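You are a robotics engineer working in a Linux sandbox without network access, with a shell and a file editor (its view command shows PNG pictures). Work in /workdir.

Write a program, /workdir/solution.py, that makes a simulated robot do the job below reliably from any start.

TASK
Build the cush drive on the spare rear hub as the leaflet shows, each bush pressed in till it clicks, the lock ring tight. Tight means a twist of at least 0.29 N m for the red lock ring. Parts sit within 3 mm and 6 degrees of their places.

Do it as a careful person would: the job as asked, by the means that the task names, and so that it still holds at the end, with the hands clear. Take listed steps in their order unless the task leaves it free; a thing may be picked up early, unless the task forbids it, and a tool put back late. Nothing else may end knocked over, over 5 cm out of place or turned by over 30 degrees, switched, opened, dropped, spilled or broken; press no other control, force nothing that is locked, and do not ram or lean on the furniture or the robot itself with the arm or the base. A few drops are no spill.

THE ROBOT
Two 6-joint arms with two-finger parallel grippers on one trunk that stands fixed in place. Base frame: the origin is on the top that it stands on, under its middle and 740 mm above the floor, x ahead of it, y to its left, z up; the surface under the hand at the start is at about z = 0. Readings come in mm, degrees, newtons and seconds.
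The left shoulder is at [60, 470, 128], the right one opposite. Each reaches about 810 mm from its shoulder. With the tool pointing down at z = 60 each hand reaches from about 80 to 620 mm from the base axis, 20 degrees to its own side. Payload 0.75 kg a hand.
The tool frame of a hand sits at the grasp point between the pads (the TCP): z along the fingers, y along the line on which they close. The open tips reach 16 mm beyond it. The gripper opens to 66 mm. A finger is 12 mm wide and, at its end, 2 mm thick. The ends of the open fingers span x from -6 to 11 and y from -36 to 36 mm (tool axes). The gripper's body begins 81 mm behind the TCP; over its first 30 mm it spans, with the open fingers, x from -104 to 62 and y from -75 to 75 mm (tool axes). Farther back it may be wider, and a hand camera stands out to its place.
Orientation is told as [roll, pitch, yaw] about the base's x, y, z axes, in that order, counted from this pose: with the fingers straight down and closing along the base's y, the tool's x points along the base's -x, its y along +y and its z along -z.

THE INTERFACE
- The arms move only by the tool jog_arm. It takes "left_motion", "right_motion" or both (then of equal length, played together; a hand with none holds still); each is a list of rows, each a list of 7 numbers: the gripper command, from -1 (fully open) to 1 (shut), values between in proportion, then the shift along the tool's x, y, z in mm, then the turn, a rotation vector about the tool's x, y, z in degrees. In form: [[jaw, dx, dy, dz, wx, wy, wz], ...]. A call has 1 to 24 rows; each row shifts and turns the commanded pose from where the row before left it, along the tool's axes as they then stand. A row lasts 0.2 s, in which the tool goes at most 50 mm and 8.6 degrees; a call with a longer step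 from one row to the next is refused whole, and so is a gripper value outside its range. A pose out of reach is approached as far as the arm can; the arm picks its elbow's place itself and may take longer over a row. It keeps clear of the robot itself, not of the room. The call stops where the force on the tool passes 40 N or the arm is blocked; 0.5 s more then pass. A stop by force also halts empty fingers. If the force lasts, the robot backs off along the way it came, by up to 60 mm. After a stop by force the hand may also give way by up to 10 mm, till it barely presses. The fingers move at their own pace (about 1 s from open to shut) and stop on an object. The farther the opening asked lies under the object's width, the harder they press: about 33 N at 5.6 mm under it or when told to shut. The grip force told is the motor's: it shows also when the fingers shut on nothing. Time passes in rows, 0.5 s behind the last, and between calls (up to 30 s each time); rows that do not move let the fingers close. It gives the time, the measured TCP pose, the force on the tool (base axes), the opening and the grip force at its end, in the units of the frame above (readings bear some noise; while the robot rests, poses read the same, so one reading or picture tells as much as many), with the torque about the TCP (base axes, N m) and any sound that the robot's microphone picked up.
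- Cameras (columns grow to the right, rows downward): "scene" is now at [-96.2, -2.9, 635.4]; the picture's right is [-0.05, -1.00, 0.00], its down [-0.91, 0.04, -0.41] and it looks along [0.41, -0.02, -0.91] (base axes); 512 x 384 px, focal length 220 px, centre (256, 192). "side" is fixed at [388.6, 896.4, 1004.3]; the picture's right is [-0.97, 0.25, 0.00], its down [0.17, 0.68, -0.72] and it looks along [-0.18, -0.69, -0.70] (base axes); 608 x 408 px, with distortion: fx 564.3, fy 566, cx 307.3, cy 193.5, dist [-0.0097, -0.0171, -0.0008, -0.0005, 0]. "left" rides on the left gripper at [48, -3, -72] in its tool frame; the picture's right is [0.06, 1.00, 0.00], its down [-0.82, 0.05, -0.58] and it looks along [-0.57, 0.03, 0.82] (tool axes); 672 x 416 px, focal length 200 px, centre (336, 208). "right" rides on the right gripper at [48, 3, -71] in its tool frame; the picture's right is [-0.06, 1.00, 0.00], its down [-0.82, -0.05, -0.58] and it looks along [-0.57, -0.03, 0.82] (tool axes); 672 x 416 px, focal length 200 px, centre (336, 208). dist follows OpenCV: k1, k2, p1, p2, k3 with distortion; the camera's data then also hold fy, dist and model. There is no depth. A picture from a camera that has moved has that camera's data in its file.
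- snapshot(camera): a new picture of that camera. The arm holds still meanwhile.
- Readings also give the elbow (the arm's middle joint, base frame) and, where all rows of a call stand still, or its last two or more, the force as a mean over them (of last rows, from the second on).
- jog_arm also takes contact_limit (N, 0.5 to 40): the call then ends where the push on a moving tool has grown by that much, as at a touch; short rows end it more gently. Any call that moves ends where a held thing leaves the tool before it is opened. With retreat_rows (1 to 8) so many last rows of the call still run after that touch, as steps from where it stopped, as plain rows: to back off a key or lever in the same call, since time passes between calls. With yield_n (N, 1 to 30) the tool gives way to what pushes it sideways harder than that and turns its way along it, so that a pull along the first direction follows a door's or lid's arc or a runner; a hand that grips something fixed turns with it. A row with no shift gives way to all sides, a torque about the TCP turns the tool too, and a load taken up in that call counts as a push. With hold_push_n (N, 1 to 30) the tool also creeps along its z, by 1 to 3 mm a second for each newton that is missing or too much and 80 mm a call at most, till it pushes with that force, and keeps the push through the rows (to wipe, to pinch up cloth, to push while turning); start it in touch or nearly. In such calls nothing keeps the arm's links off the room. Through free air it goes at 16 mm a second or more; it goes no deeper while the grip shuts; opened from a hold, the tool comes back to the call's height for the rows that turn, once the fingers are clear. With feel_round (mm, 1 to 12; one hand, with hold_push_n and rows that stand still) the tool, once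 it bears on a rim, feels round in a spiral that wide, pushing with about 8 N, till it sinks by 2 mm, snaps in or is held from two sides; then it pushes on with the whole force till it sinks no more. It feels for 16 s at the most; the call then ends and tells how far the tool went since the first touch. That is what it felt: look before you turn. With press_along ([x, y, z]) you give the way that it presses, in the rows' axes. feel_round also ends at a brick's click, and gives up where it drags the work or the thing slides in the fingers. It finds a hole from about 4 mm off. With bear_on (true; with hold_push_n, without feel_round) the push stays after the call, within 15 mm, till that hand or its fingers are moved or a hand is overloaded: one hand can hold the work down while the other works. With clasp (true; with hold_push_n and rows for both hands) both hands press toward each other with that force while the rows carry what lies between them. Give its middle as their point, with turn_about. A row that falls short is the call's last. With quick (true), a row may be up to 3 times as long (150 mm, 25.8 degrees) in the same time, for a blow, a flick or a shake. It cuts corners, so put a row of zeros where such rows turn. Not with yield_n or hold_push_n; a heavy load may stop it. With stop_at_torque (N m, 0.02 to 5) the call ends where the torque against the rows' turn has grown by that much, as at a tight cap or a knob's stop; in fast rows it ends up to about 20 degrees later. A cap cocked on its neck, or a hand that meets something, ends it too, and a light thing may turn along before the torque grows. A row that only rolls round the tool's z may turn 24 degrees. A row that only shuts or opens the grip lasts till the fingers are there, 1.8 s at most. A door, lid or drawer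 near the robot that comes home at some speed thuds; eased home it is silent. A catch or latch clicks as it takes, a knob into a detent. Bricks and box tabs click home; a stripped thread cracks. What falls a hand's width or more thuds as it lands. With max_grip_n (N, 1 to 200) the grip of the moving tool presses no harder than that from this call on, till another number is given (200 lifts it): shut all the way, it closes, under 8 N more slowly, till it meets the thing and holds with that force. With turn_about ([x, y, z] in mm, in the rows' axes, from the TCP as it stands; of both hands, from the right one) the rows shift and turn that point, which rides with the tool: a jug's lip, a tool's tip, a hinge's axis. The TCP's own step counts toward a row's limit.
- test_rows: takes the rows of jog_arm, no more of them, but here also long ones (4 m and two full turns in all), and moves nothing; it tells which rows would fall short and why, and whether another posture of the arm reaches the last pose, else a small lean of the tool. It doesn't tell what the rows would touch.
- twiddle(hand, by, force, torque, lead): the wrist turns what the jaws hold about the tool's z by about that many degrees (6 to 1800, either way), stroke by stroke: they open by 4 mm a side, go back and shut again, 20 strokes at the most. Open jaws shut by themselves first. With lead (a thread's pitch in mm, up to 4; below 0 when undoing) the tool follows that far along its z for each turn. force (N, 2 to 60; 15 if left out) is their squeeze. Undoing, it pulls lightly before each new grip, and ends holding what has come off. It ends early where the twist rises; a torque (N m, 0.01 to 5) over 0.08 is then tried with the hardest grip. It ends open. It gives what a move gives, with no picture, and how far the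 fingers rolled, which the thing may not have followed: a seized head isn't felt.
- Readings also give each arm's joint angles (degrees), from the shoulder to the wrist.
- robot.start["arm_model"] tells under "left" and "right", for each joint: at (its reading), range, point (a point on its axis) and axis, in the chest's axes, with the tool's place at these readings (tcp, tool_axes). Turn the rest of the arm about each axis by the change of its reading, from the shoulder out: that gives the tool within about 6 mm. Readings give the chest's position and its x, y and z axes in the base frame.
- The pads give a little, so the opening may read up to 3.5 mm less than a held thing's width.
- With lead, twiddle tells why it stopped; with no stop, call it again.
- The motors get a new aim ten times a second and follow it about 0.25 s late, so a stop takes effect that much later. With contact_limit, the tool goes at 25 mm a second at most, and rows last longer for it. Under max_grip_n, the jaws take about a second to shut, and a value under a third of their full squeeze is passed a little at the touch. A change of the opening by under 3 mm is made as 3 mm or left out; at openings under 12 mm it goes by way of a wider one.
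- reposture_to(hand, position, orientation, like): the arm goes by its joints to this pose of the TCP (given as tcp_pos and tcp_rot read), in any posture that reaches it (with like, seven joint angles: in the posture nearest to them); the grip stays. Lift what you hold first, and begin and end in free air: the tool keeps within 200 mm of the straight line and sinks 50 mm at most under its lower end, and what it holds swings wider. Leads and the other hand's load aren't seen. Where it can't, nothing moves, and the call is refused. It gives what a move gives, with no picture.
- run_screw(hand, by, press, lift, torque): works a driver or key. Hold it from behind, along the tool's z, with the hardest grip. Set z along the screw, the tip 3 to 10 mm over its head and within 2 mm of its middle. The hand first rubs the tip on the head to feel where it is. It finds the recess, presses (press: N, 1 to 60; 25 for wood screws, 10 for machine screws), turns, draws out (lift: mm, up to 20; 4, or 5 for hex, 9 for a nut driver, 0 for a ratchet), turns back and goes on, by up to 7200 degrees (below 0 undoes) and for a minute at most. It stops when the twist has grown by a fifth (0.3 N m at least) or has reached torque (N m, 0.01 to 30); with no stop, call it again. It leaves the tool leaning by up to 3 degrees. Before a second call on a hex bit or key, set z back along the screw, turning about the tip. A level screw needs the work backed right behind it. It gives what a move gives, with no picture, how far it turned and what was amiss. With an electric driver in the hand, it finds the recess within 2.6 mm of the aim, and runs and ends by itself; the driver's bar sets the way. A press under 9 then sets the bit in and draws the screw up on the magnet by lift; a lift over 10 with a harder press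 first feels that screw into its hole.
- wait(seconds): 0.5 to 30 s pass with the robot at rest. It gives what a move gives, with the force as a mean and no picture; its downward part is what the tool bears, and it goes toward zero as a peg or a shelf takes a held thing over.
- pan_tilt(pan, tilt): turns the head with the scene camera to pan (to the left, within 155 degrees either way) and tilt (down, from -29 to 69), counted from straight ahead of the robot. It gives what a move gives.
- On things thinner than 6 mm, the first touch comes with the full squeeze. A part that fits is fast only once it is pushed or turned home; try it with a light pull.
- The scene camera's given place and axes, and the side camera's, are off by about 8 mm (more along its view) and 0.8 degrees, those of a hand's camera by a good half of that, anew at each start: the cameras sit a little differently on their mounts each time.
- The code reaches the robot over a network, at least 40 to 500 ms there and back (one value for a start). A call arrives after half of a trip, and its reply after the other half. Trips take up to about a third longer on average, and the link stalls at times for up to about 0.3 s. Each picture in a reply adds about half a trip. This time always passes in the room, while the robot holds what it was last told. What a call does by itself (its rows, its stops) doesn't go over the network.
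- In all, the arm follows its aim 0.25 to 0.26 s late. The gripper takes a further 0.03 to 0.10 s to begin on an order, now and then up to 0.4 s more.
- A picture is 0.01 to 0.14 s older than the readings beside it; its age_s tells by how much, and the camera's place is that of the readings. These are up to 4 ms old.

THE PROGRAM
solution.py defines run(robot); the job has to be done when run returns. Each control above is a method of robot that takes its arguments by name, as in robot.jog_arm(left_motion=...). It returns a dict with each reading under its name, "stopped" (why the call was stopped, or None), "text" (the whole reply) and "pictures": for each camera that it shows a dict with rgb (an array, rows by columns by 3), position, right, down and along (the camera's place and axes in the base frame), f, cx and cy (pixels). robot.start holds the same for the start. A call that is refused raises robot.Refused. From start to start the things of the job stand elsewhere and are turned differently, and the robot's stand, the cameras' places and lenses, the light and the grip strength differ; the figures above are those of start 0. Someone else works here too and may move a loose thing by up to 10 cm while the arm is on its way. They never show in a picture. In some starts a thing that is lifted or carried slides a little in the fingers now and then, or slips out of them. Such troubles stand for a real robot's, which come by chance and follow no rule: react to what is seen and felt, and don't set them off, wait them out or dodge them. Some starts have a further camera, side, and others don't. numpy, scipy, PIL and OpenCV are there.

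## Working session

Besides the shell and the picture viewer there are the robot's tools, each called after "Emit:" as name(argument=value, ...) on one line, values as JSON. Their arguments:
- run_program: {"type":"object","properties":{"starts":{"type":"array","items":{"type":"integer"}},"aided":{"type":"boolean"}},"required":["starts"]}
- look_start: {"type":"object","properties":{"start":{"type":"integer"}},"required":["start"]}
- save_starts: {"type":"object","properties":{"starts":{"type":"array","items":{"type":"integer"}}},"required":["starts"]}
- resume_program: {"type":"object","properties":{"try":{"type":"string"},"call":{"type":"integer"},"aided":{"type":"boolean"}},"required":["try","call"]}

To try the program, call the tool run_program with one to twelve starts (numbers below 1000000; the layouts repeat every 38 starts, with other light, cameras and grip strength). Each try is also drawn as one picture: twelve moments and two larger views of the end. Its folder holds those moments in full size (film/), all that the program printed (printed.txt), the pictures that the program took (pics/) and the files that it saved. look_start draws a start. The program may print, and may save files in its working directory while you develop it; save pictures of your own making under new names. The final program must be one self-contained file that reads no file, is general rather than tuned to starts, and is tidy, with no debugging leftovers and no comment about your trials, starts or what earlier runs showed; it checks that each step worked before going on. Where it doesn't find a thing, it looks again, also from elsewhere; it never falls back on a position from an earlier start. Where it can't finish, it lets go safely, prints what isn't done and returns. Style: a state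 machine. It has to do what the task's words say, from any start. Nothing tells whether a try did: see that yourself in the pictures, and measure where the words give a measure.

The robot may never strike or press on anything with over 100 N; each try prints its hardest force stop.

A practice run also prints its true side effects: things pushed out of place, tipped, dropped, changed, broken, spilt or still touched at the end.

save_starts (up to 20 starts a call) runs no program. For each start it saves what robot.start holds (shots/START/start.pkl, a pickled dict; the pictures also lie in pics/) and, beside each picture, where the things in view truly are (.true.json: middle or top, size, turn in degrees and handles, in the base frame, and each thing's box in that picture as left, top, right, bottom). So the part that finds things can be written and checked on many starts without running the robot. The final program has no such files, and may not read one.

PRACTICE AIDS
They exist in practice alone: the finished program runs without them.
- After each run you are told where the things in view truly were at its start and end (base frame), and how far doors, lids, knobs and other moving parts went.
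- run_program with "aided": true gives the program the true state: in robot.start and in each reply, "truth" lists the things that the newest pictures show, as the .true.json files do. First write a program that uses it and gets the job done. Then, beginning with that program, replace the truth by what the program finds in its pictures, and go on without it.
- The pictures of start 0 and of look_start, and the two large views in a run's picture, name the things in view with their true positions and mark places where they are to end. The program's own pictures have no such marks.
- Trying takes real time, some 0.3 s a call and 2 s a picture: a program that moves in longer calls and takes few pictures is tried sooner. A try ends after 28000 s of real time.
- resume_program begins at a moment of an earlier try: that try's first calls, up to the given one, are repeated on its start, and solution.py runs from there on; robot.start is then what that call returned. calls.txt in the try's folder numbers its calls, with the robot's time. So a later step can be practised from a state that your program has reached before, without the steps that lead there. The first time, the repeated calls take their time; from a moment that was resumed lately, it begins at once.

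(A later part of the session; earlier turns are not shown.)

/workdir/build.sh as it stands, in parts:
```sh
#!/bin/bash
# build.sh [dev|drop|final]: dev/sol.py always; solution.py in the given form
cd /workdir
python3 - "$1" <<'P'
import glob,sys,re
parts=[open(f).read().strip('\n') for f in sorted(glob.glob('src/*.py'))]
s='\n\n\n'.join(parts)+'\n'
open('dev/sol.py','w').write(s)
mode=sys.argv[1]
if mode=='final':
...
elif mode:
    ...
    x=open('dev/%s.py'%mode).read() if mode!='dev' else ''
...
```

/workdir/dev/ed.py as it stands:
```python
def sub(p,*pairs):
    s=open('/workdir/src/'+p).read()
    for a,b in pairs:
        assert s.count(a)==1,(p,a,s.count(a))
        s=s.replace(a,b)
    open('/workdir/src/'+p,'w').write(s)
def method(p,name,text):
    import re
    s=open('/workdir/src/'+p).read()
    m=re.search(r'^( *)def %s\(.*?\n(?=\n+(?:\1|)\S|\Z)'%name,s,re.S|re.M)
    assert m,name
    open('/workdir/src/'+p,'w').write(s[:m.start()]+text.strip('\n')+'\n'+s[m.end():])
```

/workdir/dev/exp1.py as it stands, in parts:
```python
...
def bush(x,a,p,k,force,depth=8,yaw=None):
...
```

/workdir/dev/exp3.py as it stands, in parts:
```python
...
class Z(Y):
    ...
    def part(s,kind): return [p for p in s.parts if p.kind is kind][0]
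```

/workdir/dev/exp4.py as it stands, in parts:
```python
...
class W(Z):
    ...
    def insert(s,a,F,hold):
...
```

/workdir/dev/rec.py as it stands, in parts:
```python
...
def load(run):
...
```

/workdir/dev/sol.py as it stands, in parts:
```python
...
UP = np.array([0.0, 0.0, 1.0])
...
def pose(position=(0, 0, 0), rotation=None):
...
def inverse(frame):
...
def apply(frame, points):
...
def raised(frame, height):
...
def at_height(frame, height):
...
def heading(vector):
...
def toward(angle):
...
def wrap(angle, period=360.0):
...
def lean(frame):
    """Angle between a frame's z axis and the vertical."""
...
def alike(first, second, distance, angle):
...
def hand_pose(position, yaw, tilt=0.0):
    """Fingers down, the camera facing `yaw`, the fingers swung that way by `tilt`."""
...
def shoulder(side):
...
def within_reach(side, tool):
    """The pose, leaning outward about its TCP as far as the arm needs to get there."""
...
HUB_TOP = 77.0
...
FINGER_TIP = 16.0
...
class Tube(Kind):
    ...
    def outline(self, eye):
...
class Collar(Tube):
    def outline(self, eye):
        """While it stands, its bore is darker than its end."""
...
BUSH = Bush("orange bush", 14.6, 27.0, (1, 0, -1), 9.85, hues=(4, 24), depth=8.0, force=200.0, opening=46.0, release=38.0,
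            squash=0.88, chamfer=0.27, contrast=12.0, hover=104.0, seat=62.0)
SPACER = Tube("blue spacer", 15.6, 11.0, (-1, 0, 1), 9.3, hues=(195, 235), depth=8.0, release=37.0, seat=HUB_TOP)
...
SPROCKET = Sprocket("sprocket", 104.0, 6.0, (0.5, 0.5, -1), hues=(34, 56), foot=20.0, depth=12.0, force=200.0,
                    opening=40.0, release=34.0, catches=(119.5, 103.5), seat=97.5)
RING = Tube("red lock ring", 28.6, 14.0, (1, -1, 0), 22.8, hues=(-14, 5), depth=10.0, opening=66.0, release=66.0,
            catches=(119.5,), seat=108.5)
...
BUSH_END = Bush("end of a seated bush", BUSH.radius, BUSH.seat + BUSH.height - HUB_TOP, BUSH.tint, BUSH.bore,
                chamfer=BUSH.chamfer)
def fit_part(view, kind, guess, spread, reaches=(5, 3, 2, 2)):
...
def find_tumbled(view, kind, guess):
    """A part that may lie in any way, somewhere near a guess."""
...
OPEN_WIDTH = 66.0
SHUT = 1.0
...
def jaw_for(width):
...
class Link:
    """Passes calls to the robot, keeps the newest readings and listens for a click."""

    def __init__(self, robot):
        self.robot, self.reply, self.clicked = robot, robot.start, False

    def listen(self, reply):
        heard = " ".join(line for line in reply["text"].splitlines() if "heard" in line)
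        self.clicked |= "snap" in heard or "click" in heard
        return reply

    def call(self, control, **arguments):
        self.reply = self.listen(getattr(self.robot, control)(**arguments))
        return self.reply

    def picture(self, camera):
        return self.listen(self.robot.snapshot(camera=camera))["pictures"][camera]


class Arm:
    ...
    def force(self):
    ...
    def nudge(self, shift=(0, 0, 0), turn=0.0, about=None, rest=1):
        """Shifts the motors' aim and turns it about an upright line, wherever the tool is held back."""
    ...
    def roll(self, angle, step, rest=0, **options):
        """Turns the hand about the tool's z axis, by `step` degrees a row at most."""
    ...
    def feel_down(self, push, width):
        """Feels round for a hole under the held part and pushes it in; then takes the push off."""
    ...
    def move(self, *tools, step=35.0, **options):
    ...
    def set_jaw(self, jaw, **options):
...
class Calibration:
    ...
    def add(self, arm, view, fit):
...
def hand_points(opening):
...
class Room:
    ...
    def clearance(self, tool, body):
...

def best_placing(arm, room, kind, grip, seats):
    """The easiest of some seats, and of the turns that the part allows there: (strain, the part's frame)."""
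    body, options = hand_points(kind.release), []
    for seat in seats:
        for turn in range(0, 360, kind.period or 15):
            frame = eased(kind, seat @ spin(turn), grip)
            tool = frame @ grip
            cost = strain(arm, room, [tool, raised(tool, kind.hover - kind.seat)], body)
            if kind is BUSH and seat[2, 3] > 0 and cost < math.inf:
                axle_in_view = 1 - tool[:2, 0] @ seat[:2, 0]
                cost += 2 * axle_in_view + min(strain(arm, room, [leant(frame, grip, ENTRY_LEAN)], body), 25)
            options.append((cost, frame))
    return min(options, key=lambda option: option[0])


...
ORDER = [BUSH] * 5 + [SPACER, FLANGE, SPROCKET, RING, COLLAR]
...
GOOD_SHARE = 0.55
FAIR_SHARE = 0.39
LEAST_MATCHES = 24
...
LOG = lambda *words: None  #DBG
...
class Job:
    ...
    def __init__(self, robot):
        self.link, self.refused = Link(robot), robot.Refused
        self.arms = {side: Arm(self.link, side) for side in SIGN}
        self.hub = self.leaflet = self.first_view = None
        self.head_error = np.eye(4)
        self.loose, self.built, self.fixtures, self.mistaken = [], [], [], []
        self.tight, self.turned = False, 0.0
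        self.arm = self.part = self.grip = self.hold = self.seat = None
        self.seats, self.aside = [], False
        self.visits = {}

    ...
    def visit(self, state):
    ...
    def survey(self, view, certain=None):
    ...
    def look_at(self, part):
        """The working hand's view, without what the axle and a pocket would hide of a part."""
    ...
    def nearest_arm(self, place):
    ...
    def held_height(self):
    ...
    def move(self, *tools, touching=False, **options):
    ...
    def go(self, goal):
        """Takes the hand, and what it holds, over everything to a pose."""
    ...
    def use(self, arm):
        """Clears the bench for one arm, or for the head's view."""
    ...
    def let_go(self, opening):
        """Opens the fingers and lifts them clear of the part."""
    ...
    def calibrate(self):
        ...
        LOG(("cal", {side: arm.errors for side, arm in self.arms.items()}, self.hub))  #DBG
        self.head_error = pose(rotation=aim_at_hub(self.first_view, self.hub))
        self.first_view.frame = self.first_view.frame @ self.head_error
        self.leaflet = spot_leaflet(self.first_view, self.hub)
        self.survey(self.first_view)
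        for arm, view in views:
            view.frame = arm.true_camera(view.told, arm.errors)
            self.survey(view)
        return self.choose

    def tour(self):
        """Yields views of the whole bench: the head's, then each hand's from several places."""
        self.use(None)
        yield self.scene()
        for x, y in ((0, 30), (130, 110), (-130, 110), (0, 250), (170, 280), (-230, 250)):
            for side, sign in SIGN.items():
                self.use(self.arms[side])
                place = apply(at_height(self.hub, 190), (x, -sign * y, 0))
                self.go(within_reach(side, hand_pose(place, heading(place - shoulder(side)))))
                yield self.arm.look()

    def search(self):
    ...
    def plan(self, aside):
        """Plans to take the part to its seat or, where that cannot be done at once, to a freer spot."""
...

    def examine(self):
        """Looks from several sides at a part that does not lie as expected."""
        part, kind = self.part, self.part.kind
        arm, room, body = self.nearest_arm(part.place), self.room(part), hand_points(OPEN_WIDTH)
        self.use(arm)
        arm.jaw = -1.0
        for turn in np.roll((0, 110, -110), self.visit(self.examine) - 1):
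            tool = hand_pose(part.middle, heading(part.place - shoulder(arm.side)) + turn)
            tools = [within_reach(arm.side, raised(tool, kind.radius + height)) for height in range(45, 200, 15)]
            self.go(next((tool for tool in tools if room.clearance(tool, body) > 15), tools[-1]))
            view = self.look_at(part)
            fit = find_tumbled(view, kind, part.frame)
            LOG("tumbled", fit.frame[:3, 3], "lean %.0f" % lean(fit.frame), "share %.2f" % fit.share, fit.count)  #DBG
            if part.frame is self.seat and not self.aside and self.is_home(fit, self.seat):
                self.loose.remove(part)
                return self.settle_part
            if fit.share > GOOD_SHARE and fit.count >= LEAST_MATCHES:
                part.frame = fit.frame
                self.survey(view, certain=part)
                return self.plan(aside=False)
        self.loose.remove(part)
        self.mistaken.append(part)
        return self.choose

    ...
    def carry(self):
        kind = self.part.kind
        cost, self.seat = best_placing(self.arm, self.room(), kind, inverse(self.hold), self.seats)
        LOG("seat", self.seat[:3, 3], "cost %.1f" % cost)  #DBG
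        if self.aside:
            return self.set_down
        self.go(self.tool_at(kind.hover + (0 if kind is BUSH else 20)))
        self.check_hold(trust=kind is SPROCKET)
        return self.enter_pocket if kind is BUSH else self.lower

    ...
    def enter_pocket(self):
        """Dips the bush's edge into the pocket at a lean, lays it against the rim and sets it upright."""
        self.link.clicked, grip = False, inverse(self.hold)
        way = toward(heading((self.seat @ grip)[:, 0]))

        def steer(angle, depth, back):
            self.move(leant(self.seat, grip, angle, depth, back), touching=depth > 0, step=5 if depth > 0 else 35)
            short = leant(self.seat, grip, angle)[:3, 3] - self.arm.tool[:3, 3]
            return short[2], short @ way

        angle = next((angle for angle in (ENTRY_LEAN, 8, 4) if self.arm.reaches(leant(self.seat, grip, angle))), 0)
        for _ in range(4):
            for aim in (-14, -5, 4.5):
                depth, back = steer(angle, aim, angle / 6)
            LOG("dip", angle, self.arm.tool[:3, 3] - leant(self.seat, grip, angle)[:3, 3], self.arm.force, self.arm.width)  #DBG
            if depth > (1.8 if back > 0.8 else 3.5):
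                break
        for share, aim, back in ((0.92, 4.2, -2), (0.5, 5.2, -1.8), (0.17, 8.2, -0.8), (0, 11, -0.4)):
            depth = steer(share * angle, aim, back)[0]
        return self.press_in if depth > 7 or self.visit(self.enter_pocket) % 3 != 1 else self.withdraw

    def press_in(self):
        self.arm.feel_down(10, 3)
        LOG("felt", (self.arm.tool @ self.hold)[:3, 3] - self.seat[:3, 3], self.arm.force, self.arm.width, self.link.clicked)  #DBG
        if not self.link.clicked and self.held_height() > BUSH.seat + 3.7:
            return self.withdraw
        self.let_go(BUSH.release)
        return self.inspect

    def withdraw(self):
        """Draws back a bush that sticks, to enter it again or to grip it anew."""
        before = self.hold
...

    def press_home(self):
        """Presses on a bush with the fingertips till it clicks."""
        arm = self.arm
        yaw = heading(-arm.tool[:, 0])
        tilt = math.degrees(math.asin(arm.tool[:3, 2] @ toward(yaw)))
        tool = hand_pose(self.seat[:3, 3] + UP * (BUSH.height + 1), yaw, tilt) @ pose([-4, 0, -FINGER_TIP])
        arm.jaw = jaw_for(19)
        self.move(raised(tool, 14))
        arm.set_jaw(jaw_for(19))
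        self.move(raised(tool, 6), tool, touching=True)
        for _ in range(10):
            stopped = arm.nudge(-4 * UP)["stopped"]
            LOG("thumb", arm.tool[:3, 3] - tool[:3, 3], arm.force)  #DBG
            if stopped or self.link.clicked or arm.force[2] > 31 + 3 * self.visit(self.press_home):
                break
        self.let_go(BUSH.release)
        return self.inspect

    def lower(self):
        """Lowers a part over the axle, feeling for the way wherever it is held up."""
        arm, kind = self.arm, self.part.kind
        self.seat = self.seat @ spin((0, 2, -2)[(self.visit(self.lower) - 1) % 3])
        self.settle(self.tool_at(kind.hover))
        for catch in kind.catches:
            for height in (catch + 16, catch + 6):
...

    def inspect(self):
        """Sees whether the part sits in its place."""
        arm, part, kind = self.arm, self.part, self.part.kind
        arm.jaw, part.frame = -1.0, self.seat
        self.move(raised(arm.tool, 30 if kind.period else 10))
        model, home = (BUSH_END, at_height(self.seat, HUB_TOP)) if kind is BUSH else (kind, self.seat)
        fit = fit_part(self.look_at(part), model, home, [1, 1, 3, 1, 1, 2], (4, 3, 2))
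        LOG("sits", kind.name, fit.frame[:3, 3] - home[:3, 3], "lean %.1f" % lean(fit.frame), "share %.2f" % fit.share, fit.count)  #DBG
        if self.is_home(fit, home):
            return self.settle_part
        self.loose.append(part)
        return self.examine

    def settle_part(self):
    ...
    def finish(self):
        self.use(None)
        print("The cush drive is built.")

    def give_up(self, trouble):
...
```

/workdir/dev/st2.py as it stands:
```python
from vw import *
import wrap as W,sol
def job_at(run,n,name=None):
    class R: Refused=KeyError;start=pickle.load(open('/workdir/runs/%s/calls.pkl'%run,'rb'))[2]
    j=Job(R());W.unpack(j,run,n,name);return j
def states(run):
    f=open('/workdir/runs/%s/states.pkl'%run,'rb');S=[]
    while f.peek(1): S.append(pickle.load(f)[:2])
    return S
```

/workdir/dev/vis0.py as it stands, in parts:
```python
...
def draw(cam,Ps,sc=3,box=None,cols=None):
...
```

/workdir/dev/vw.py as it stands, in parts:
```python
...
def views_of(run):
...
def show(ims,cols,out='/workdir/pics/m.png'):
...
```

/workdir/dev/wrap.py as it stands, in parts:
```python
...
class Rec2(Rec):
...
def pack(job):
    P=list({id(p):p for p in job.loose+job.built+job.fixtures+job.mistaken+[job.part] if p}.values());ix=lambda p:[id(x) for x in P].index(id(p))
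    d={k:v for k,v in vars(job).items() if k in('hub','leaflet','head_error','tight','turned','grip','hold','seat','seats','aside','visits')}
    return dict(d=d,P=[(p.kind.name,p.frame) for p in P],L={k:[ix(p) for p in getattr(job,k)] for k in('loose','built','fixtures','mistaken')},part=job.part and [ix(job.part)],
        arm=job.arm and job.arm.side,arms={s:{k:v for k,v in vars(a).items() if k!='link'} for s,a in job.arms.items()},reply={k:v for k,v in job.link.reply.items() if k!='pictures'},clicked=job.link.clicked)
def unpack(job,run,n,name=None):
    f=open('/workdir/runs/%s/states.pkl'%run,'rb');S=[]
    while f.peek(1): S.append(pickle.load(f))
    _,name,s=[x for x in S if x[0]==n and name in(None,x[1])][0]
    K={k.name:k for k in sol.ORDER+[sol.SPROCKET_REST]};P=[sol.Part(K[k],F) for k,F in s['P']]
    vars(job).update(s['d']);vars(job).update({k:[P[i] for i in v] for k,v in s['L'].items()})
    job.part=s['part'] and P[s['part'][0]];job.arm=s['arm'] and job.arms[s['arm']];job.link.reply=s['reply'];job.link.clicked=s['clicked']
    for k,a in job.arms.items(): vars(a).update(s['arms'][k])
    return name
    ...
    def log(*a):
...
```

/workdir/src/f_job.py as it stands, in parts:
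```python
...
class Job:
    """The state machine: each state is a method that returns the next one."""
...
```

```bash
cd /workdir && ./lg 046_start55 | awk -F'[][]' '$2>=222 && $2<=250' | cut -c1-120; echo; ./lg 046_start52 | awk -F'[][]' '$2>=176 && $2<=215' | cut -c1-120
```

```text
[222] held [0.55 -0.04 -0.07] [0.15 1.01 0.01] share 0.94 79
[222] free [0.67 -0.05 -0.43] [0.23 0.94 -0.03] share 0.96 80
[222] == enter_pocket 3 t=294
[223] mv z95.4 [0.46 -0.27 1.41] [4.7 8.2 0.6] w25.5
[224] mv z82.8 [0.28 0.45 -2.26] [1.7 0.9 3.1] w26.9
[225] mv z77.2 [0.59 -0.57 1.69] [1.6 2.3 14.6] w29.0
[225] dip 12.0 [0.31 1.41 -2.81] [1.6 2.3 14.6] 29.0
[226] mv z75.3 [-0.46 1.57 -0.31] [3.7 7. 3.] w29.0
[227] mv z74.0 [-0.3 0.97 0.61] [-1.8 -2.5 -1.] w29.0
[228] mv z69.8 [-0.35 -0.42 0.44] [-3.8 -5.2 -1.] w29.0
[229] mv z65.2 [-0.22 -0.58 -0.8] [-3.6 -7.4 -1.3] w29.0
[229] == press_in 3 t=300
[230] >> the right: [-0.4, -0.3, -0.7] | heard: snap | stopped in row 3 (right hand): sank
[230] felt [0.27 -0.15 -0.4] [1.2 0.9 2.8] 29.0 True
[232] >> heard: pop
[233] mv z125.4 [-0.73 -1.77 2.59] [-0.7 -1.7 -4.5] w37.8
[233] == inspect 3 t=307
[234] mv z139.1 [0.32 0.26 3.7] [0. -0.9 -4.9] w65.8
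[235] sits orange bush [-0.1 0.03 -0.64] lean 0.8 share 0.82 74
[235] == settle_part 3 t=308
[235] == choose 4 t=308
[235] plan orange bush [152.46 -65.01 0.] cost 7.4 ('right', 0)
[235] == locate 4 t=308
[240] mv z78.8 [0.42 2.47 0.79] [1. 2.4 2.1] w65.8
[241] found [149.18 -81.68 0.5] [-3.29 -16.68 0.5] share 0.84 82
[241] map spr(398,-234) rin(51,-155) bus(149,-82) spa(467,0) fla(399,220) col(257,-227)
[241] == grasp 4 t=316
[243] mv z51.7 [-0.18 -0.3 -1.79] [0.6 1.6 3.5] w45.8
[244] again [-0.2 -0.38 -0.89] share 0.97 95
[246] mv z33.7 [-0.24 -0.05 -0.9] [0.6 1.8 2.9] w45.8
[247] grip w 23.8 [-0.54 -0.25 -1.5] [0.1 -2.6 3.1]
[248] mv z23.2 [-0.19 -0.59 -1.42] [-0.3 -1.9 -4.3] w23.8
[249] held [-0.35 -0.09 0.22] [0.01 -0.41 -0.] share 0.94 75
[249] free [-0.53 -0.07 0.61] [-0.04 -0.37 0.02] share 0.93 74
[249] == carry 4 t=322
[249] seat [341.37 -55.87 62.] cost 9.2

[176] mv z29.4 [-1.31 -0.42 -5.4] [0.5 0. 3.3] w45.6
[177] grip w 22.5 [-1.41 -0.63 -8.] [3.1 3.1 3.9]
[178] mv z23.0 [0.38 -0.62 -1.83] [0. -0.9 -5.1] w22.5
[179] held [-0.37 0.18 0.65] [0.1 -0.48 0.] share 0.85 63
[179] free [-0.72 0.18 1.52] [-0.1 0.13 -0.] share 0.93 71
[179] == carry 3 t=244
[179] seat [285.61 -61.78 62.] cost inf
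[182] mv z103.4 [-1.2 -2.46 -0.6] [-5.5 -9.2 -2.3] w22.5
[183] held [0.16 0.02 0.31] [-0.13 0.85 0.] share 0.92 68
[183] free [0.03 0.04 0.62] [-0.22 1.06 -0.] share 0.95 72
[183] == enter_pocket 3 t=248
[184] mv z95.4 [1.11 -0.02 1.36] [4.9 9.2 0.1] w22.5
[185] mv z85.8 [2.32 -0.42 0.72] [2.7 -1. 6.3] w24.1
[186] mv z79.4 [5.69 -1.02 3.83] [5.8 -2.9 11.8] w26.7
[186] dip 12.0 [6.63 0.75 -0.67] [5.8 -2.9 11.8] 26.7
[187] mv z92.0 [-0.37 -2.55 -2.02] [0.7 -0.6 -6.1] w26.7
[188] mv z92.1 [2.02 2.39 6.98] [3.5 -3.1 9.3] w26.7
[189] mv z79.5 [6.68 -0.3 3.94] [7. -2.1 14.6] w26.7
[189] dip 12.0 [7.62 1.46 -0.56] [7. -2.1 14.6] 26.7
[190] mv z87.8 [1.03 -3.26 -6.12] [2.1 -0.8 -4.9] w26.7
[191] mv z90.3 [1.47 -0.73 5.19] [7. 4.1 1.7] w26.7
[192] mv z85.5 [5.96 1.62 9.84] [5.8 -4.3 12.] w26.7
[192] dip 12.0 [6.9 3.39 5.34] [5.8 -4.3 12.] 26.7
[193] mv z95.9 [0.15 4.48 1.84] [1.3 -0.7 -5.3] w26.7
[194] mv z91.6 [2.22 1.68 6.47] [5.2 9.3 1.7] w26.7
[195] mv z79.8 [4.22 -3.01 4.26] [3.5 -5.1 19.1] w26.7
[195] dip 12.0 [5.15 -1.25 -0.24] [3.5 -5.1 19.1] 26.7
[196] mv z79.9 [4.88 -0.45 4.2] [2.7 -3.9 5.6] w26.7
[197] mv z78.6 [3.5 -4.26 5.27] [0. -12.8 8.8] w26.7
[198] mv z77.3 [3.62 -5.57 7.93] [-3. -16. 11.9] w26.7
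[199] mv z77.5 [3.51 -5.58 11.52] [-4.9 -18. 14.2] w26.7
[199] == withdraw 3 t=266
[201] mv z108.9 [-3.74 1.67 -0.11] [-5.7 -8.8 -3.6] w26.7
[202] held [1.14 -1.01 0.03] [-0.09 3.62 0.01] share 0.48 42
[202] free [1.17 -0.07 -0.07] [-0.09 3.62 0.08] share 0.95 75
[202] == carry 3 t=268
[202] seat [285.61 -61.78 62.] cost inf
[205] mv z104.2 [-0.86 -2.63 0.21] [1. 0.7 2.8] w26.7
[206] held [0.02 -0.25 -0.] [0.17 0.1 -0.01] share 0.49 43
[206] free [0.06 1. -0.12] [-0.11 0.07 0.] share 0.95 75
[206] == enter_pocket 3 t=272
[207] mv z94.3 [1.26 -0.77 0.29] [6.1 7.4 1.5] w26.7
[208] mv z86.9 [2.78 -2.46 1.75] [3.8 -3. 8.9] w26.7
[209] mv z79.5 [3.46 -2.98 3.96] [1. -12.1 16.1] w26.7
[209] dip 12.0 [4.39 -1.21 -0.54] [1. -12.1 16.1] 26.7
[210] mv z83.9 [0.58 -4.63 -10.] [2.1 -5.2 -6.6] w26.7
[211] mv z85.4 [1.55 -3.5 0.42] [1. -11. -3.7] w26.7
[212] mv z82.9 [7.31 -0.39 7.21] [6. -13.9 13.4] w26.7
[212] dip 12.0 [8.25 1.38 2.71] [6. -13.9 13.4] 26.7
[213] mv z92.7 [4.08 1.39 -1.45] [5. -3.2 -5.5] w26.7
[214] mv z94.0 [3.66 2.28 8.84] [9.1 -3.1 17.2] w26.7
[215] mv z86.0 [7.08 1.28 10.26] [9.4 -9.6 16.] w26.6
[215] dip 12.0 [8.02 3.05 5.76] [9.4 -9.6 16.] 26.6
```

```bash
cd /workdir && grep -l "heard:.*pop" runs/*/log.txt; grep -ho "heard: [^|]*" runs/*/log.txt | sort | uniq -c; ./lg 046_start52 | awk -F'[][]' '$2>=165 && $2<=177' | cut -c1-120; grep -n "snap\|pop" runs/046_start55/log.txt | cut -c1-90; python3 - <<'E'
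import re,glob,numpy as np
R=[]
for f in glob.glob('/workdir/runs/0[34][569]*/log.txt'):
    L=open(f).read().split('\n');L=[l for l in L if 'TRUE' not in l and 'map' not in l]
    for i,l in enumerate(L):
        if 'grip w' in l and 'again' in L[i-2]:
            z=lambda s:float(re.findall(r'\[([^\]]*)\]',s)[1].split()[2])
            try: R.append((z(L[i-3]),z(L[i-1]),z(l)))
            except: pass
R=np.array(R);R=R[R[:,2]<20];print(len(R),R.mean(0),R.std(0));print(np.corrcoef(R.T));print(R[np.argsort(R[:,2])[:12]].tolist())
E
```

```text
runs/046_start55/log.txt
      1 heard: pop
    140 heard: snap
    233 heard: snap 
     20 heard: thud
      1 heard: thud 
      1 heard: thud, thud
[165] found [415.82 -54.3 0.45] [0.54 -0.36 0.45] share 0.98 96
[165] map spr(316,-313) rin(187,-322) bus(416,-54) bus(392,3) spa(105,-42) fla(342,165) col(19,-275)
[165] == grasp 3 t=231
[167] mv z59.9 [-0.22 1.38 6.43] [9.7 11.5 1.4] w45.6
[170] mv z48.9 [-1.41 -0.27 -4.58] [-4.1 -5.2 -0.1] w45.6
[173] mv z52.7 [0.38 1.17 -0.77] [2.7 2.1 3.7] w45.6
[174] again [0.04 -0.02 -0.64] share 0.98 96
[176] mv z29.4 [-1.31 -0.42 -5.4] [0.5 0. 3.3] w45.6
[177] grip w 22.5 [-1.41 -0.63 -8.] [3.1 3.1 3.9]
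51:[83]   >> the left: [0.2, 0.5, -1.0] | heard: snap | stopped in row 3 (left hand): sank
88:[115]   >> the left: [-0.1, 0.7, -1.2] | heard: snap | stopped in row 3 (left hand): sa
182:[198]   >> heard: snap
219:[230]   >> the right: [-0.4, -0.3, -0.7] | heard: snap | stopped in row 3 (right hand)
221:[232]   >> heard: pop
270:[278]   >> heard: snap
384 [-0.45346354 -0.39286458 -1.22242188] [1.07571209 1.10849049 1.26610875]
[[ 1.         -0.03551242 -0.09651877]
 [-0.03551242  1.          0.82328141]
 [-0.09651877  0.82328141  1.        ]]
[[-3.98, -5.83, -8.04], [-0.77, -5.4, -8.0], [0.33, -6.03, -6.13], [4.05, -2.63, -4.83], [0.24, -0.37, -4.71], [-0.09, -0.09, -4.66], [0.67, -2.48, -4.41], [-0.7, -1.74, -4.32], [0.74, -3.14, -4.27], [2.26, -3.67, -4.16], [0.36, -1.31, -4.12], [0.23, -2.68, -4.09]]
```

```bash
cd /workdir && grep -B6 "seat .*cost inf" runs/0{35,36,39,46}*/log.txt | grep "seat \|== carry\|grip w" | sed 's/runs.//; s/.log.txt//' | cut -c1-110; ./lg 046_start51 | awk -F'[][]' '$2>=256 && $2<=280' | cut -c1-120; echo; ./lg 046_start50 | awk -F'[][]' '$2>=274 && $2<=286' | cut -c1-120
```

```text
035_start42-[301] grip w 29.2 [-0.83 -0.38 -0.54] [-2.4  4.3  6. ]
035_start42-[303] == carry 5 t=408
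035_start42:[303] seat [267.29 -59.56  77.  ] cost inf
039_start4-[558] grip w 25.2 [-0.67 -0.57 -0.36] [ 1.3 -3.1  5.1]
039_start4-[560] == carry 9 t=782
039_start4:[560] seat [267.57 -59.49 119.5 ] cost inf
046_start52-[177] grip w 22.5 [-1.41 -0.63 -8.  ] [3.1 3.1 3.9]
046_start52-[179] == carry 3 t=244
046_start52:[179] seat [285.61 -61.78  62.  ] cost inf
046_start52-[202] == carry 3 t=268
046_start52:[202] seat [285.61 -61.78  62.  ] cost inf
046_start52-[227] == carry 3 t=304
046_start52:[227] seat [285.61 -61.78  62.  ] cost inf
046_start55-[133] grip w 25.5 [-1.97  0.22 -8.04] [0.6 0.1 1.8]
046_start55-[135] == carry 2 t=173
046_start55:[135] seat [341.37 -55.87  62.  ] cost inf
[256] mv z22.4 [0.35 2.62 -1.73] [-1.4 -0.2 -6.8] w30.9
[257] held [-0.11 -0.44 0.31] [0.03 -0.07 -0.] share 0.84 52
[257] free [-0.6 -0.33 1.1] [-0.03 -1.09 -0.01] share 0.87 54
[257] == carry 5 t=365
[257] seat [271.41 21.56 77.] cost 9.1
[260] mv z171.8 [-0. -2.08 0.31] [4.7 -11. 1.7] w30.9
[261] held [-0.1 -0.09 -0.13] [0.09 -0.61 -0.] share 0.84 52
[261] free [0.2 -0.05 -0.54] [0.12 -0.26 -0.01] share 0.87 54
[261] == lower 5 t=371
[263] mv z150.9 [-0.94 0.8 -0.58] [5.5 -13.3 2.3] w30.9
[266] mv z153.8 [-0.74 -0.23 2.3] [5.5 -11.9 3.3] w30.9
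[267] mv z146.6 [-1.12 0.54 -1.87] [1.6 -2.4 3.4] w30.9
[268] mv z134.1 [-0.59 -0.06 -2.37] [0.9 -2.6 3.6] w30.9
[269] mv z83.4 [-1.04 0.38 -1.58] [0.5 -2.2 3.2] w30.9
[270] mv z76.2 [-0.92 -0.06 1.21] [2.3 -3.9 15.5] w30.9
[273] mv z122.6 [0.72 -0.85 -1.] [-0.5 0.2 -4.5] w36.9
[273] == inspect 5 t=385
[274] mv z133.1 [0.17 -0.29 0.49] [0.3 0.5 -5.] w65.9
[275] sits blue spacer [0.14 -1.47 1.54] lean 0.1 share 0.34 13
[275] == examine 5 t=386
[278] mv z143.1 [-1.14 1.5 0.02] [3.9 -8.8 2.1] w65.9
[279] tumbled [271.4 18.04 75.57] lean 16 share 0.97 33
[279] map spr(330,-174) rin(297,-295) fla(377,211) col(151,-76) spa(271,18)
[279] plan blue spacer [271.4 18.04 75.57] aside cost 23.1 ('left', 0)
[279] == locate 5 t=389

[274] sits blue spacer [0.55 -1.54 -0.9] lean 0.1 share 0.68 26
[274] == settle_part 5 t=398
[274] == choose 6 t=398
[274] plan drive flange [343.49 247. 0.] cost 3.4 ('left', 0)
[274] == locate 6 t=398
[277] mv z110.6 [-0.55 0.54 0.58] [1.7 0. 2.6] w65.9
[278] found [357.86 265.3 -0.23] [14.38 18.3 -0.23] share 0.05 8
[278] map spr(358,-170) rin(242,-339) fla(343,247) col(51,-246) fla(398,326)
[278] == examine 6 t=403
[281] mv z129.3 [0.38 -0.26 1.19] [6.8 -4.8 0.1] w65.9
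[282] tumbled [353.97 276.66 23.74] lean 21 share 0.10 16
[285] mv z128.8 [-0.03 0.33 0.67] [4.2 -3.6 -0.2] w65.9
[286] tumbled [363.92 274.14 17.03] lean 8 share 0.16 27
```

```bash
cd /workdir/dev && export OMP_NUM_THREADS=1 && cat > t68.py <<'E'
from st2 import *
ims=[];run='046_start51'
V,hub,C=views_of(run);j=job_at(run,275,'examine');kind=SPACER
for m in [k for k in V if 274<k<290][:4]:
    v=V[m];j.arm=j.arms[v.side];j.arm.look=lambda:v;v=j.look_at(j.part)
    f=fit_part(v,kind,j.seat,[1,1,3,1,1,2],(4,3,2))
    print(m,'%.2f'%f.share,f.count,'%.0f'%lean(f.frame),np.round(f.frame[:3,3]-j.seat[:3,3],1))
    ims.append(draw(v,[(j.seat,kind.outline(apply(inverse(j.seat),v.eye)),(0,255,0))],j.part.middle,60,3))
show(ims,4)
E
python3 t68.py
```

```text
275 0.34 13 0 [ 0.1 -1.5  1.5]
279 0.58 22 0 [-0.  -1.7  2.3]
283 0.79 33 0 [-0.9 -0.2 -1.1]
289 0.84 38 0 [-0.8 -0.4 -0.6]
```

View /workdir/pics/m.png

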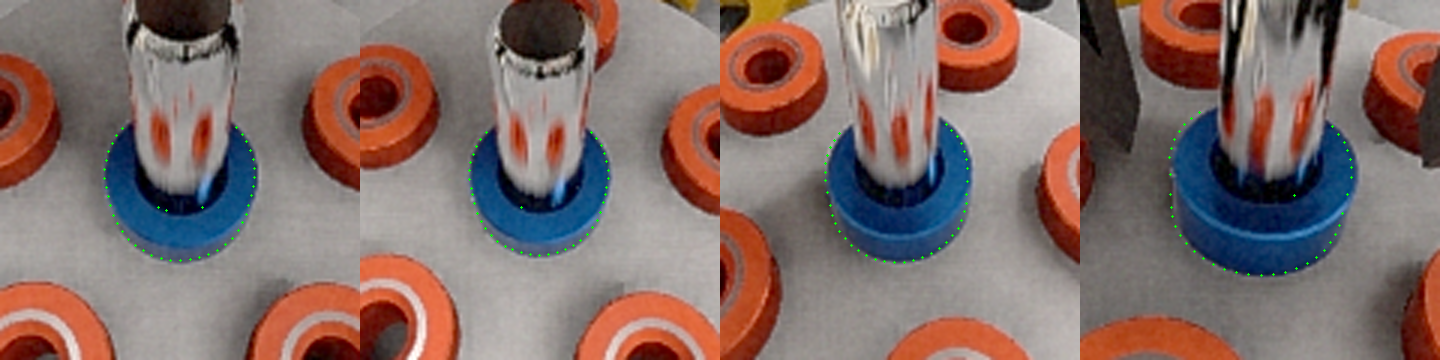

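```bash
cd /workdir/dev && export OMP_NUM_THREADS=1 && cat > /tmp/e1.py <<'E'
import sys;sys.path.insert(0,'/workdir/dev')
from ed import *
sub('c_arm.py',
('''keeps the newest readings and listens for a click."""''','''keeps the newest readings and counts the clicks that no pop has undone."""'''),
('self.robot, self.reply, self.clicked = robot, robot.start, False','self.robot, self.reply, self.clicks = robot, robot.start, 0'),
('''        self.clicked |= "snap" in heard or "click" in heard
''','''        self.clicks += heard.count("snap") + heard.count("click") - heard.count("pop")
'''))
sub('f_job.py',
('''        self.tight, self.turned = False, 0.0
''','''        self.presses, self.unheard = {}, 0
        self.tight, self.turned = False, 0.0
'''),
('''        self.link.clicked, grip = False, inverse(self.hold)
''','''        grip = inverse(self.hold)
'''),
('''        if self.aside:
            return self.set_down
''','''        if cost == math.inf:
            if not (self.aside or kind is SPROCKET or alike(inverse(self.hold), self.grip, 4, 8)):
                return self.take_back
            self.seat = best_placing(self.arm, self.room(), kind, self.grip, self.seats)[1]
        if self.aside:
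            return self.set_down
'''),
('''            return self.choose
        arm.set_jaw(SHUT, max_grip_n=kind.force)
''','''            return self.choose
        return self.lift

    def lift(self):
        """Shuts the fingers, once more if the hand has sagged too deep, and lifts the part."""
        arm, part, kind = self.arm, self.part, self.part.kind
        tool = part.frame @ self.grip
        arm.set_jaw(SHUT, max_grip_n=kind.force)
        if kind is BUSH and arm.tool[2, 3] < tool[2, 3] - 4.5:
            arm.set_jaw(jaw_for(kind.opening))
            self.move(tool)
            arm.set_jaw(SHUT)
'''))
method('f_job.py','is_home','''
    def views_round(self, part):
        """Yields views of a part from three sides."""
        arm, room, body = self.nearest_arm(part.place), self.room(part), hand_points(OPEN_WIDTH)
        self.use(arm)
        arm.jaw = -1.0
        for turn in np.roll((0, 110, -110), self.visit(self.examine) - 1):
            tool = hand_pose(part.middle, heading(part.place - shoulder(arm.side)) + turn)
            tools = [within_reach(arm.side, raised(tool, part.kind.radius + height)) for height in range(45, 200, 15)]
            self.go(next((tool for tool in tools if room.clearance(tool, body) > 15), tools[-1]))
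            yield self.look_at(part)

    def is_home(self, view):
        kind, home = (BUSH_END, at_height(self.seat, HUB_TOP)) if self.part.kind is BUSH else (self.part.kind, self.seat)
        fit = fit_part(view, kind, home, [1, 1, 3, 1, 1, 2], (4, 3, 2))
        gap = fit.frame[:3, 3] - home[:3, 3]
        LOG("sits", self.part.kind.name, gap, "lean %.1f" % lean(fit.frame), "share %.2f" % fit.share, fit.count)  #DBG
        return fit.share > FAIR_SHARE and math.hypot(*gap[:2]) < 4 and abs(gap[2]) < 5 and lean(fit.frame) < 6

    def clicks_due(self):
        return sum(part.kind is BUSH for part in self.built) - self.link.clicks - self.unheard
''')
method('f_job.py','examine','''
    def examine(self):
        """Looks from several sides at a part that does not lie as expected."""
        part = self.part
        for view in self.views_round(part):
            fit = find_tumbled(view, part.kind, part.frame)
            LOG("tumbled", fit.frame[:3, 3], "lean %.0f" % lean(fit.frame), "share %.2f" % fit.share, fit.count)  #DBG
            if fit.share > GOOD_SHARE and fit.count >= LEAST_MATCHES:
                part.frame = fit.frame
                self.survey(view, certain=part)
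                return self.plan(aside=False)
        self.loose.remove(part)
        self.mistaken.append(part)
        return self.choose
''')
method('f_job.py','press_in','''
    def press_in(self):
        self.arm.feel_down(10, 3)
        LOG("felt", (self.arm.tool @ self.hold)[:3, 3] - self.seat[:3, 3], self.arm.force, self.arm.width, self.clicks_due() < 0)  #DBG
        if self.clicks_due() >= 0 and self.held_height() > BUSH.seat + 3.7:
            return self.withdraw
        self.presses[self.part] = self.arm, fingertips_on(self.seat, self.arm.tool)
        self.let_go(BUSH.release)
        return self.inspect
''')
method('f_job.py','press_home','''
    def press_home(self):
        """Presses on the bushes with the fingertips, the newest first, till each has clicked and stayed home."""
        bushes = [part for part in self.built[::-1] if part.kind is BUSH]
        turns, done = bushes[:1] + 2 * bushes + bushes[:1], self.visit(self.press_home) - 1
        if done >= len(turns):
            self.unheard += self.clicks_due()
        if self.clicks_due() <= 0:
            return self.choose
        arm, tool = self.presses[turns[done]]
        most = min(34 + 3 * turns[:done].count(turns[done]), 39)
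        self.use(arm)
        arm.jaw = jaw_for(19)
        self.go(raised(tool, 14))
        arm.set_jaw(jaw_for(19))
        self.move(raised(tool, 6), tool, touching=True)
        for _ in range(10):
            stopped = arm.nudge(-4 * UP)["stopped"]
            LOG("thumb", arm.tool[:3, 3] - tool[:3, 3], arm.force)  #DBG
            if stopped or self.clicks_due() <= 0 or arm.force[2] > most:
                break
        self.let_go(BUSH.release)
        return self.press_home
''')
method('f_job.py','inspect','''
    def inspect(self):
        """Sees whether the part sits in its place, from other sides too if need be."""
        part, kind = self.part, self.part.kind
        self.arm.jaw, part.frame = -1.0, self.seat
        self.loose.append(part)
        self.move(raised(self.arm.tool, 30 if kind.period else 10))
        if not (self.is_home(self.look_at(part)) or any(map(self.is_home, self.views_round(part)))):
            return self.examine
        self.loose.remove(part)
        self.built.append(part)
        return {BUSH: self.press_home, SPACER: self.press_home, RING: self.tighten}.get(kind, self.choose)
''')
method('f_job.py','settle_part','@@')
sub('f_job.py',('@@\n\n',''),('''        print("The cush drive is built.")
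''','''        unclicked = ORDER.count(BUSH) - self.link.clicks
        print("Not done: %d of the bushes did not click home." % unclicked if unclicked > 0 else "The cush drive is built.")
'''))
sub('d_room.py',('''def best_placing(''','''def fingertips_on(seat, tool):
    """The tool's pose, turned like `tool`, that sets the fingertips on a seated bush."""
    yaw = heading(-tool[:, 0])
    tilt = math.degrees(math.asin(tool[:3, 2] @ toward(yaw)))
    return hand_pose(seat[:3, 3] + UP * (BUSH.height + 1), yaw, tilt) @ pose([-4, 0, -FINGER_TIP])


def best_placing('''))
E
python3 /tmp/e1.py; python3 - <<'E'
s=open('/workdir/dev/wrap.py').read()
s=s.replace("clicked=job.link.clicked)","clicks=job.link.clicks,presses={ix(p):(a.side,t) for p,(a,t) in job.presses.items() if id(p) in map(id,P)})").replace("job.link.clicked=s['clicked']","job.link.clicks=s.get('clicks',min(5,len(job.built)));job.presses={P[i]:(job.arms[a],t) for i,(a,t) in s.get('presses',{}).items()}").replace("'aside','visits'","'aside','visits','unheard'")
open('/workdir/dev/wrap.py','w').write(s)
s=open('/workdir/ev').read()
s=s.replace("T.count('== press_home')","len(re.findall(r'mv [^\\n]*\\n(?:[^\\n]*>>[^\\n]*\\n)?[^\\n]*thumb',T))")
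open('/workdir/ev','w').write(s)
E
cd ..; ./build.sh; grep -n "clicked\|settle_part" dev/sol.py | cut -c1-140; python3 - <<'E'
import sys;sys.path.insert(0,'/workdir/dev')
from vw import *
C=[c for c in load('046_start55') if c[0]!='cal']
for i in (230,231,232,233): r=C[i][2];print(np.round(C[i][1]['right_motion'][0],2),r['right_tcp_pos'],r['right_ft_force'],r['right_gripper_width'])
E
```

```text
1742:        """Presses on the bushes with the fingertips, the newest first, till each has clicked and stayed home."""
1850:        unclicked = ORDER.count(BUSH) - self.link.clicks
1851:        print("Not done: %d of the bushes did not click home." % unclicked if unclicked > 0 else "The cush drive is built.")
[1. 0. 0. 0. 0. 0. 0.] [311.2, -100.1, 92.3] [1.2, 0.9, 2.8] 29.0
[1. 0. 0. 0. 0. 0. 0.] [311.2, -100.1, 92.4] [1.9, 0.2, 1.9] 29.0
[-0.15  0.    0.    0.    0.    0.    0.  ] [311.2, -100.1, 92.4] [-1.4, -1.6, -0.6] 37.8
[ -0.15   1.45  -2.97 -47.33   1.46  -1.52   0.46] [310.5, -101.8, 125.0] [-0.7, -1.7, -4.5] 37.8
```

```bash
cd /workdir && python3 - <<'E'
import sys;sys.path.insert(0,'/workdir/dev')
from ed import *
sub('f_job.py',('''        arm.jaw = jaw_for(19)
''','''        arm.jaw = jaw_for(BUSH.release)
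'''))
E
cat > dev/pop.py <<'E'
_let=Job.let_go;DONE=set()
def let_go(self,opening):
    k=len(self.built)
    if self.hold is not None and k<5 and self.clicks_due()<0 and len(DONE)<2 and k not in DONE:
        DONE.add(k)
        for _ in range(12):
            self.arm.nudge(2*UP);LOG('PULL',self.held_height(),self.arm.force)
            if self.clicks_due()>=0: break
    if k==5 and 5 not in DONE: DONE.add(5);self.link.clicks-=1
    _let(self,opening)
Job.let_go=let_go
E
./build.sh pop
```

```text
(no output)
```

Emit:
run_program(starts=[52,55], aided=true)

```text
start 52: the program ran to its end; ended at 1013 s after 735 calls; force stops 4, the hardest at 45 N; side effects: none; picture: runs/047_start52/film.png
truly, at the start (base frame, mm): blue inner spacer middle [108.0, -41.0, 6.0], turned 60.0 degrees; five-pin drive flange middle [347.0, 159.0, 24.0], turned -166.0 degrees; quick-change sprocket middle [318.0, -316.0, 23.0], turned -68.0 degrees; black axle collar middle [16.0, -279.0, 10.0], turned -112.0 degrees; orange cush bush middle [131.0, -154.0, 14.0], turned 98.0 degrees; orange cush bush middle [419.0, -56.0, 14.0], turned -7.0 degrees; orange cush bush middle [187.0, 98.0, 14.0], turned -61.0 degrees; orange cush bush middle [186.0, 218.0, 14.0], turned -128.0 degrees; orange cush bush middle [396.0, 3.0, 14.0], turned 157.0 degrees; red lock ring middle [188.0, -325.0, 7.0], turned -174.0 degrees; awning chain lube can middle [599.0, 426.0, 107.0], turned -88.0 degrees; black sprocket rest middle [318.0, -316.0, 10.0], turned -78.0 degrees; steel drip pan middle [424.0, 421.0, 10.0], turned -88.0 degrees; cush drive leaflet middle [591.0, -55.0, 133.0], turned -86.0 degrees; steel drip pan middle [451.0, -538.0, 10.0], turned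 -88.0 degrees; awning hub grease tin middle [506.0, -542.0, 34.0], turned -88.0 degrees
truly, at the end (base frame, mm): blue inner spacer middle [242.0, -64.0, 84.0], turned 167.0 degrees; five-pin drive flange middle [244.0, -68.0, 97.0], turned -161.0 degrees; quick-change sprocket middle [243.0, -64.0, 101.0], turned -17.0 degrees; black axle collar middle [242.0, -64.0, 130.0], turned -152.0 degrees; orange cush bush middle [206.0, -92.0, 76.0], turned 60.0 degrees; orange cush bush middle [258.0, -107.0, 76.0], turned 42.0 degrees; orange cush bush middle [255.0, -20.0, 76.0], turned -85.0 degrees; orange cush bush middle [204.0, -38.0, 76.0], turned -102.0 degrees; orange cush bush middle [288.0, -63.0, 76.0], turned -94.0 degrees; red lock ring middle [242.0, -64.0, 111.0], turned -168.0 degrees; black sprocket rest middle [318.0, -316.0, 10.0], turned -78.0 degrees; steel drip pan middle [424.0, 421.0, 10.0], turned -88.0 degrees; steel drip pan middle [451.0, -538.0, 10.0], turned -88.0 degrees; awning hub grease tin middle [506.0, -542.0, 34.0], turned -88.0 degrees; awning chain lube can middle [599.0, 426.0, 107.0], turned -88.0 degrees; awning contact spray can middle [626.0, -533.0, 107.0], turned -88.0 degrees
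Not done: 1 of the bushes did not click home.

start 55: the program ran to its end; ended at 999 s after 808 calls; force stops 3, the hardest at 46 N; side effects: none; picture: runs/047_start55/film.png
truly, at the start (base frame, mm): blue inner spacer middle [462.0, 2.0, 6.0], turned 106.0 degrees; five-pin drive flange middle [393.0, 220.0, 24.0], turned -179.0 degrees; quick-change sprocket middle [396.0, -235.0, 23.0], turned -84.0 degrees; black axle collar middle [253.0, -226.0, 10.0], turned -24.0 degrees; orange cush bush middle [145.0, -82.0, 14.0], turned -39.0 degrees; orange cush bush middle [122.0, 80.0, 14.0], turned -133.0 degrees; orange cush bush middle [290.0, 211.0, 14.0], turned -114.0 degrees; orange cush bush middle [192.0, 122.0, 14.0], turned 88.0 degrees; orange cush bush middle [166.0, 205.0, 14.0], turned 147.0 degrees; red lock ring middle [45.0, -157.0, 7.0], turned 31.0 degrees; black sprocket rest middle [396.0, -235.0, 10.0], turned -94.0 degrees; cush drive leaflet middle [639.0, -10.0, 133.0], turned -82.0 degrees
truly, at the end (base frame, mm): blue inner spacer middle [291.0, -59.0, 84.0], turned 88.0 degrees; five-pin drive flange middle [287.0, -61.0, 97.0], turned 131.0 degrees; quick-change sprocket middle [291.0, -59.0, 101.0], turned -85.0 degrees; black axle collar middle [291.0, -59.0, 130.0], turned -47.0 degrees; orange cush bush middle [309.0, -101.0, 76.0], turned 4.0 degrees; orange cush bush middle [336.0, -54.0, 76.0], turned -52.0 degrees; orange cush bush middle [251.0, -35.0, 76.0], turned -113.0 degrees; orange cush bush middle [256.0, -89.0, 76.0], turned -144.0 degrees; orange cush bush middle [301.0, -14.0, 76.0], turned 135.0 degrees; red lock ring middle [291.0, -59.0, 111.0], turned 13.0 degrees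; steel drip pan middle [440.0, 438.0, 10.0], turned -85.0 degrees; black sprocket rest middle [397.0, -235.0, 10.0], turned -94.0 degrees; steel drip pan middle [530.0, -518.0, 10.0], turned -85.0 degrees; awning chain lube can middle [614.0, 454.0, 107.0], turned -85.0 degrees; awning hub grease tin middle [585.0, -518.0, 34.0], turned -85.0 degrees
Not done: 1 of the bushes did not click home.
```

```bash
cd /workdir && ./ev 047; python3 dev/t51.py 047; ./lg 047_start55 | grep "PULL\|heard\|press_home\|grip w\|stopped in" | grep -v "stopped in row 3\|sank" | cut -c1-70 | tr '\n' ' '; grep -h "thumb" runs/047*/log.txt | sed 's/.*\[\(.*\)\]/\1/' | awk '{print int($3)}' | sort -n | tail -5 | tr '\n' ' '
```

```text
52 snaps 7 press 15 lower 5 twist 0.22 0.49 0.62 z 103.53 turn 1094 search0@70 pop[110] pop[168] 
55 snaps 7 press 16 lower 5 twist 0.09 0.43 0.65 z 103.6 turn 1090 pop[92] pop[150] SLID@199 take_b2@199 SLID@200 SLID@342 take_b4@342 
52 | d-6 z64 f-1T | d-5 z66 f-0T | d-8 d-5 | d-5 z65 f-2T | d-5 z64 f1F | d-3 z69 f0F
55 | d-4 z63 f-0T | d-6 z64 f-1T | d-4 | d-5 z65 f1F | d-5 z65 f1F | d-2 d-6 d-2 | d-2 d-3 z75 f9F | d-4 z65 f-1T
[69] grip w 23.8 [-0.08 -0.19 -0.7] [2.2 -0.7 10.9] [84] PULL 61.526154173681235 [-1.4 5.2 -0.8] [85] PULL 61.62934470122192 [-4.6 10.1 -12.5] [86] PULL 61.61397139720741 [-3.8 10.8 -12.9] [87] PULL 61.616996474486676 [-3.3 10.6 -14.3] [88] PULL 61.61766721968748 [-3.1 6. -14.4] [89] PULL 61.6924553764484 [-4.4 10.7 -18.2] [90] PULL 61.682477467503624 [-3.5 10.5 -20.4] [91] PULL 61.68317186027788 [-2.2 5.5 -21.] [92] >> heard: pop [92] PULL 66.28424042295225 [-0.2 0.9 -6.8] [97] == press_home 1 t=124 [111] >> heard: snap [114] == press_home 1 t=141 [127] grip w 25.5 [0.14 0.12 -0.82] [0.1 -0.5 4.4] [142] PULL 61.228276383600075 [-3.2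 5.9 -3.1] [143] PULL 61.228081028426004 [-4. 9.4 -10.9] [144] PULL 61.228276383600075 [-2.4 5.9 -11.9] [145] PULL 61.20681509015377 [-4.9 9. -14.8] [146] PULL 61.19694282399739 [-4.2 9.3 -16.7] [147] PULL 61.285700435738164 [-4.1 8.2 -18.2] [148] PULL 61.276471892804544 [-4.3 8.2 -19.9] [149] PULL 61.367752277770684 [-4.5 7.8 -21.1] [150] >> heard: pop [150] PULL 65.85203705265678 [-0.4 1.6 -5.3] [155] == press_home 2 t=185 [164] >> heard: snap [167] == press_home 2 t=197 [183] grip w 25.5 [-0.39 -0.4 5.02] [1.7 2.9 0.5] [218] grip w 23.8 [-1.4 -0.79 -1.52] [1.3 0.1 3.1] [238] == press_home 3 t=289 [248] >> heard: snap [251] == press_home 3 t=302 [261] grip w 23.8 [-1.32 -0.37 -1.28] [-1.1 -3.2 3.1] [283] == press_home 4 t=351 [292] >> heard: snap [295] == press_home 4 t=362 [305] grip w 25.5 [-0.82 0.47 3.67] [1.4 14.7 0.2] [363] grip w 25.2 [-0.01 0.25 -0.82] [-0.1 1.3 6.8] [384] == press_home 5 t=474 [401] grip w 30.1 [-0.85 -0.76 -1.77] [-6.7 8.5 1.7] [420] == press_home 6 t=516 [440] == press_home 6 t=545 [457] == press_home 6 t=562 [474] == press_home 6 t=583 [490] == press_home 6 t=602 [512] == press_home 6 t=630 [529] == press_home 6 t=648 [547] >> stopped in row 2 (right hand): the force on the tool passed i [550] == press_home 6 t=678 [567] == press_home 6 t=699 [581] >> stopped in row 2 (right hand): the force on the tool passed i [584] == press_home 6 t=719 [606] == press_home 6 t=747 [627] == press_home 6 t=772 [645] >> stopped in row 2 (right hand): the force on the tool passed i [648] == press_home 6 t=802 [665] grip w 43.0 [0.45 0.01 -0.11] [-2.8 4.6 6.8] [702] grip w 28.3 [0.08 0.14 0.67] [0.4 0.9 9.8] [729] grip w 54.9 [1.62 0.66 -1.68] [1.1 -0.3 3.1] [769] >> stopped in row 23 (right hand): the torque grew by the amount [788] grip w 25.5 [-1.94 -1.98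 -2.39] [0. 0.3 3.5] 38 38 38 38 39 
```

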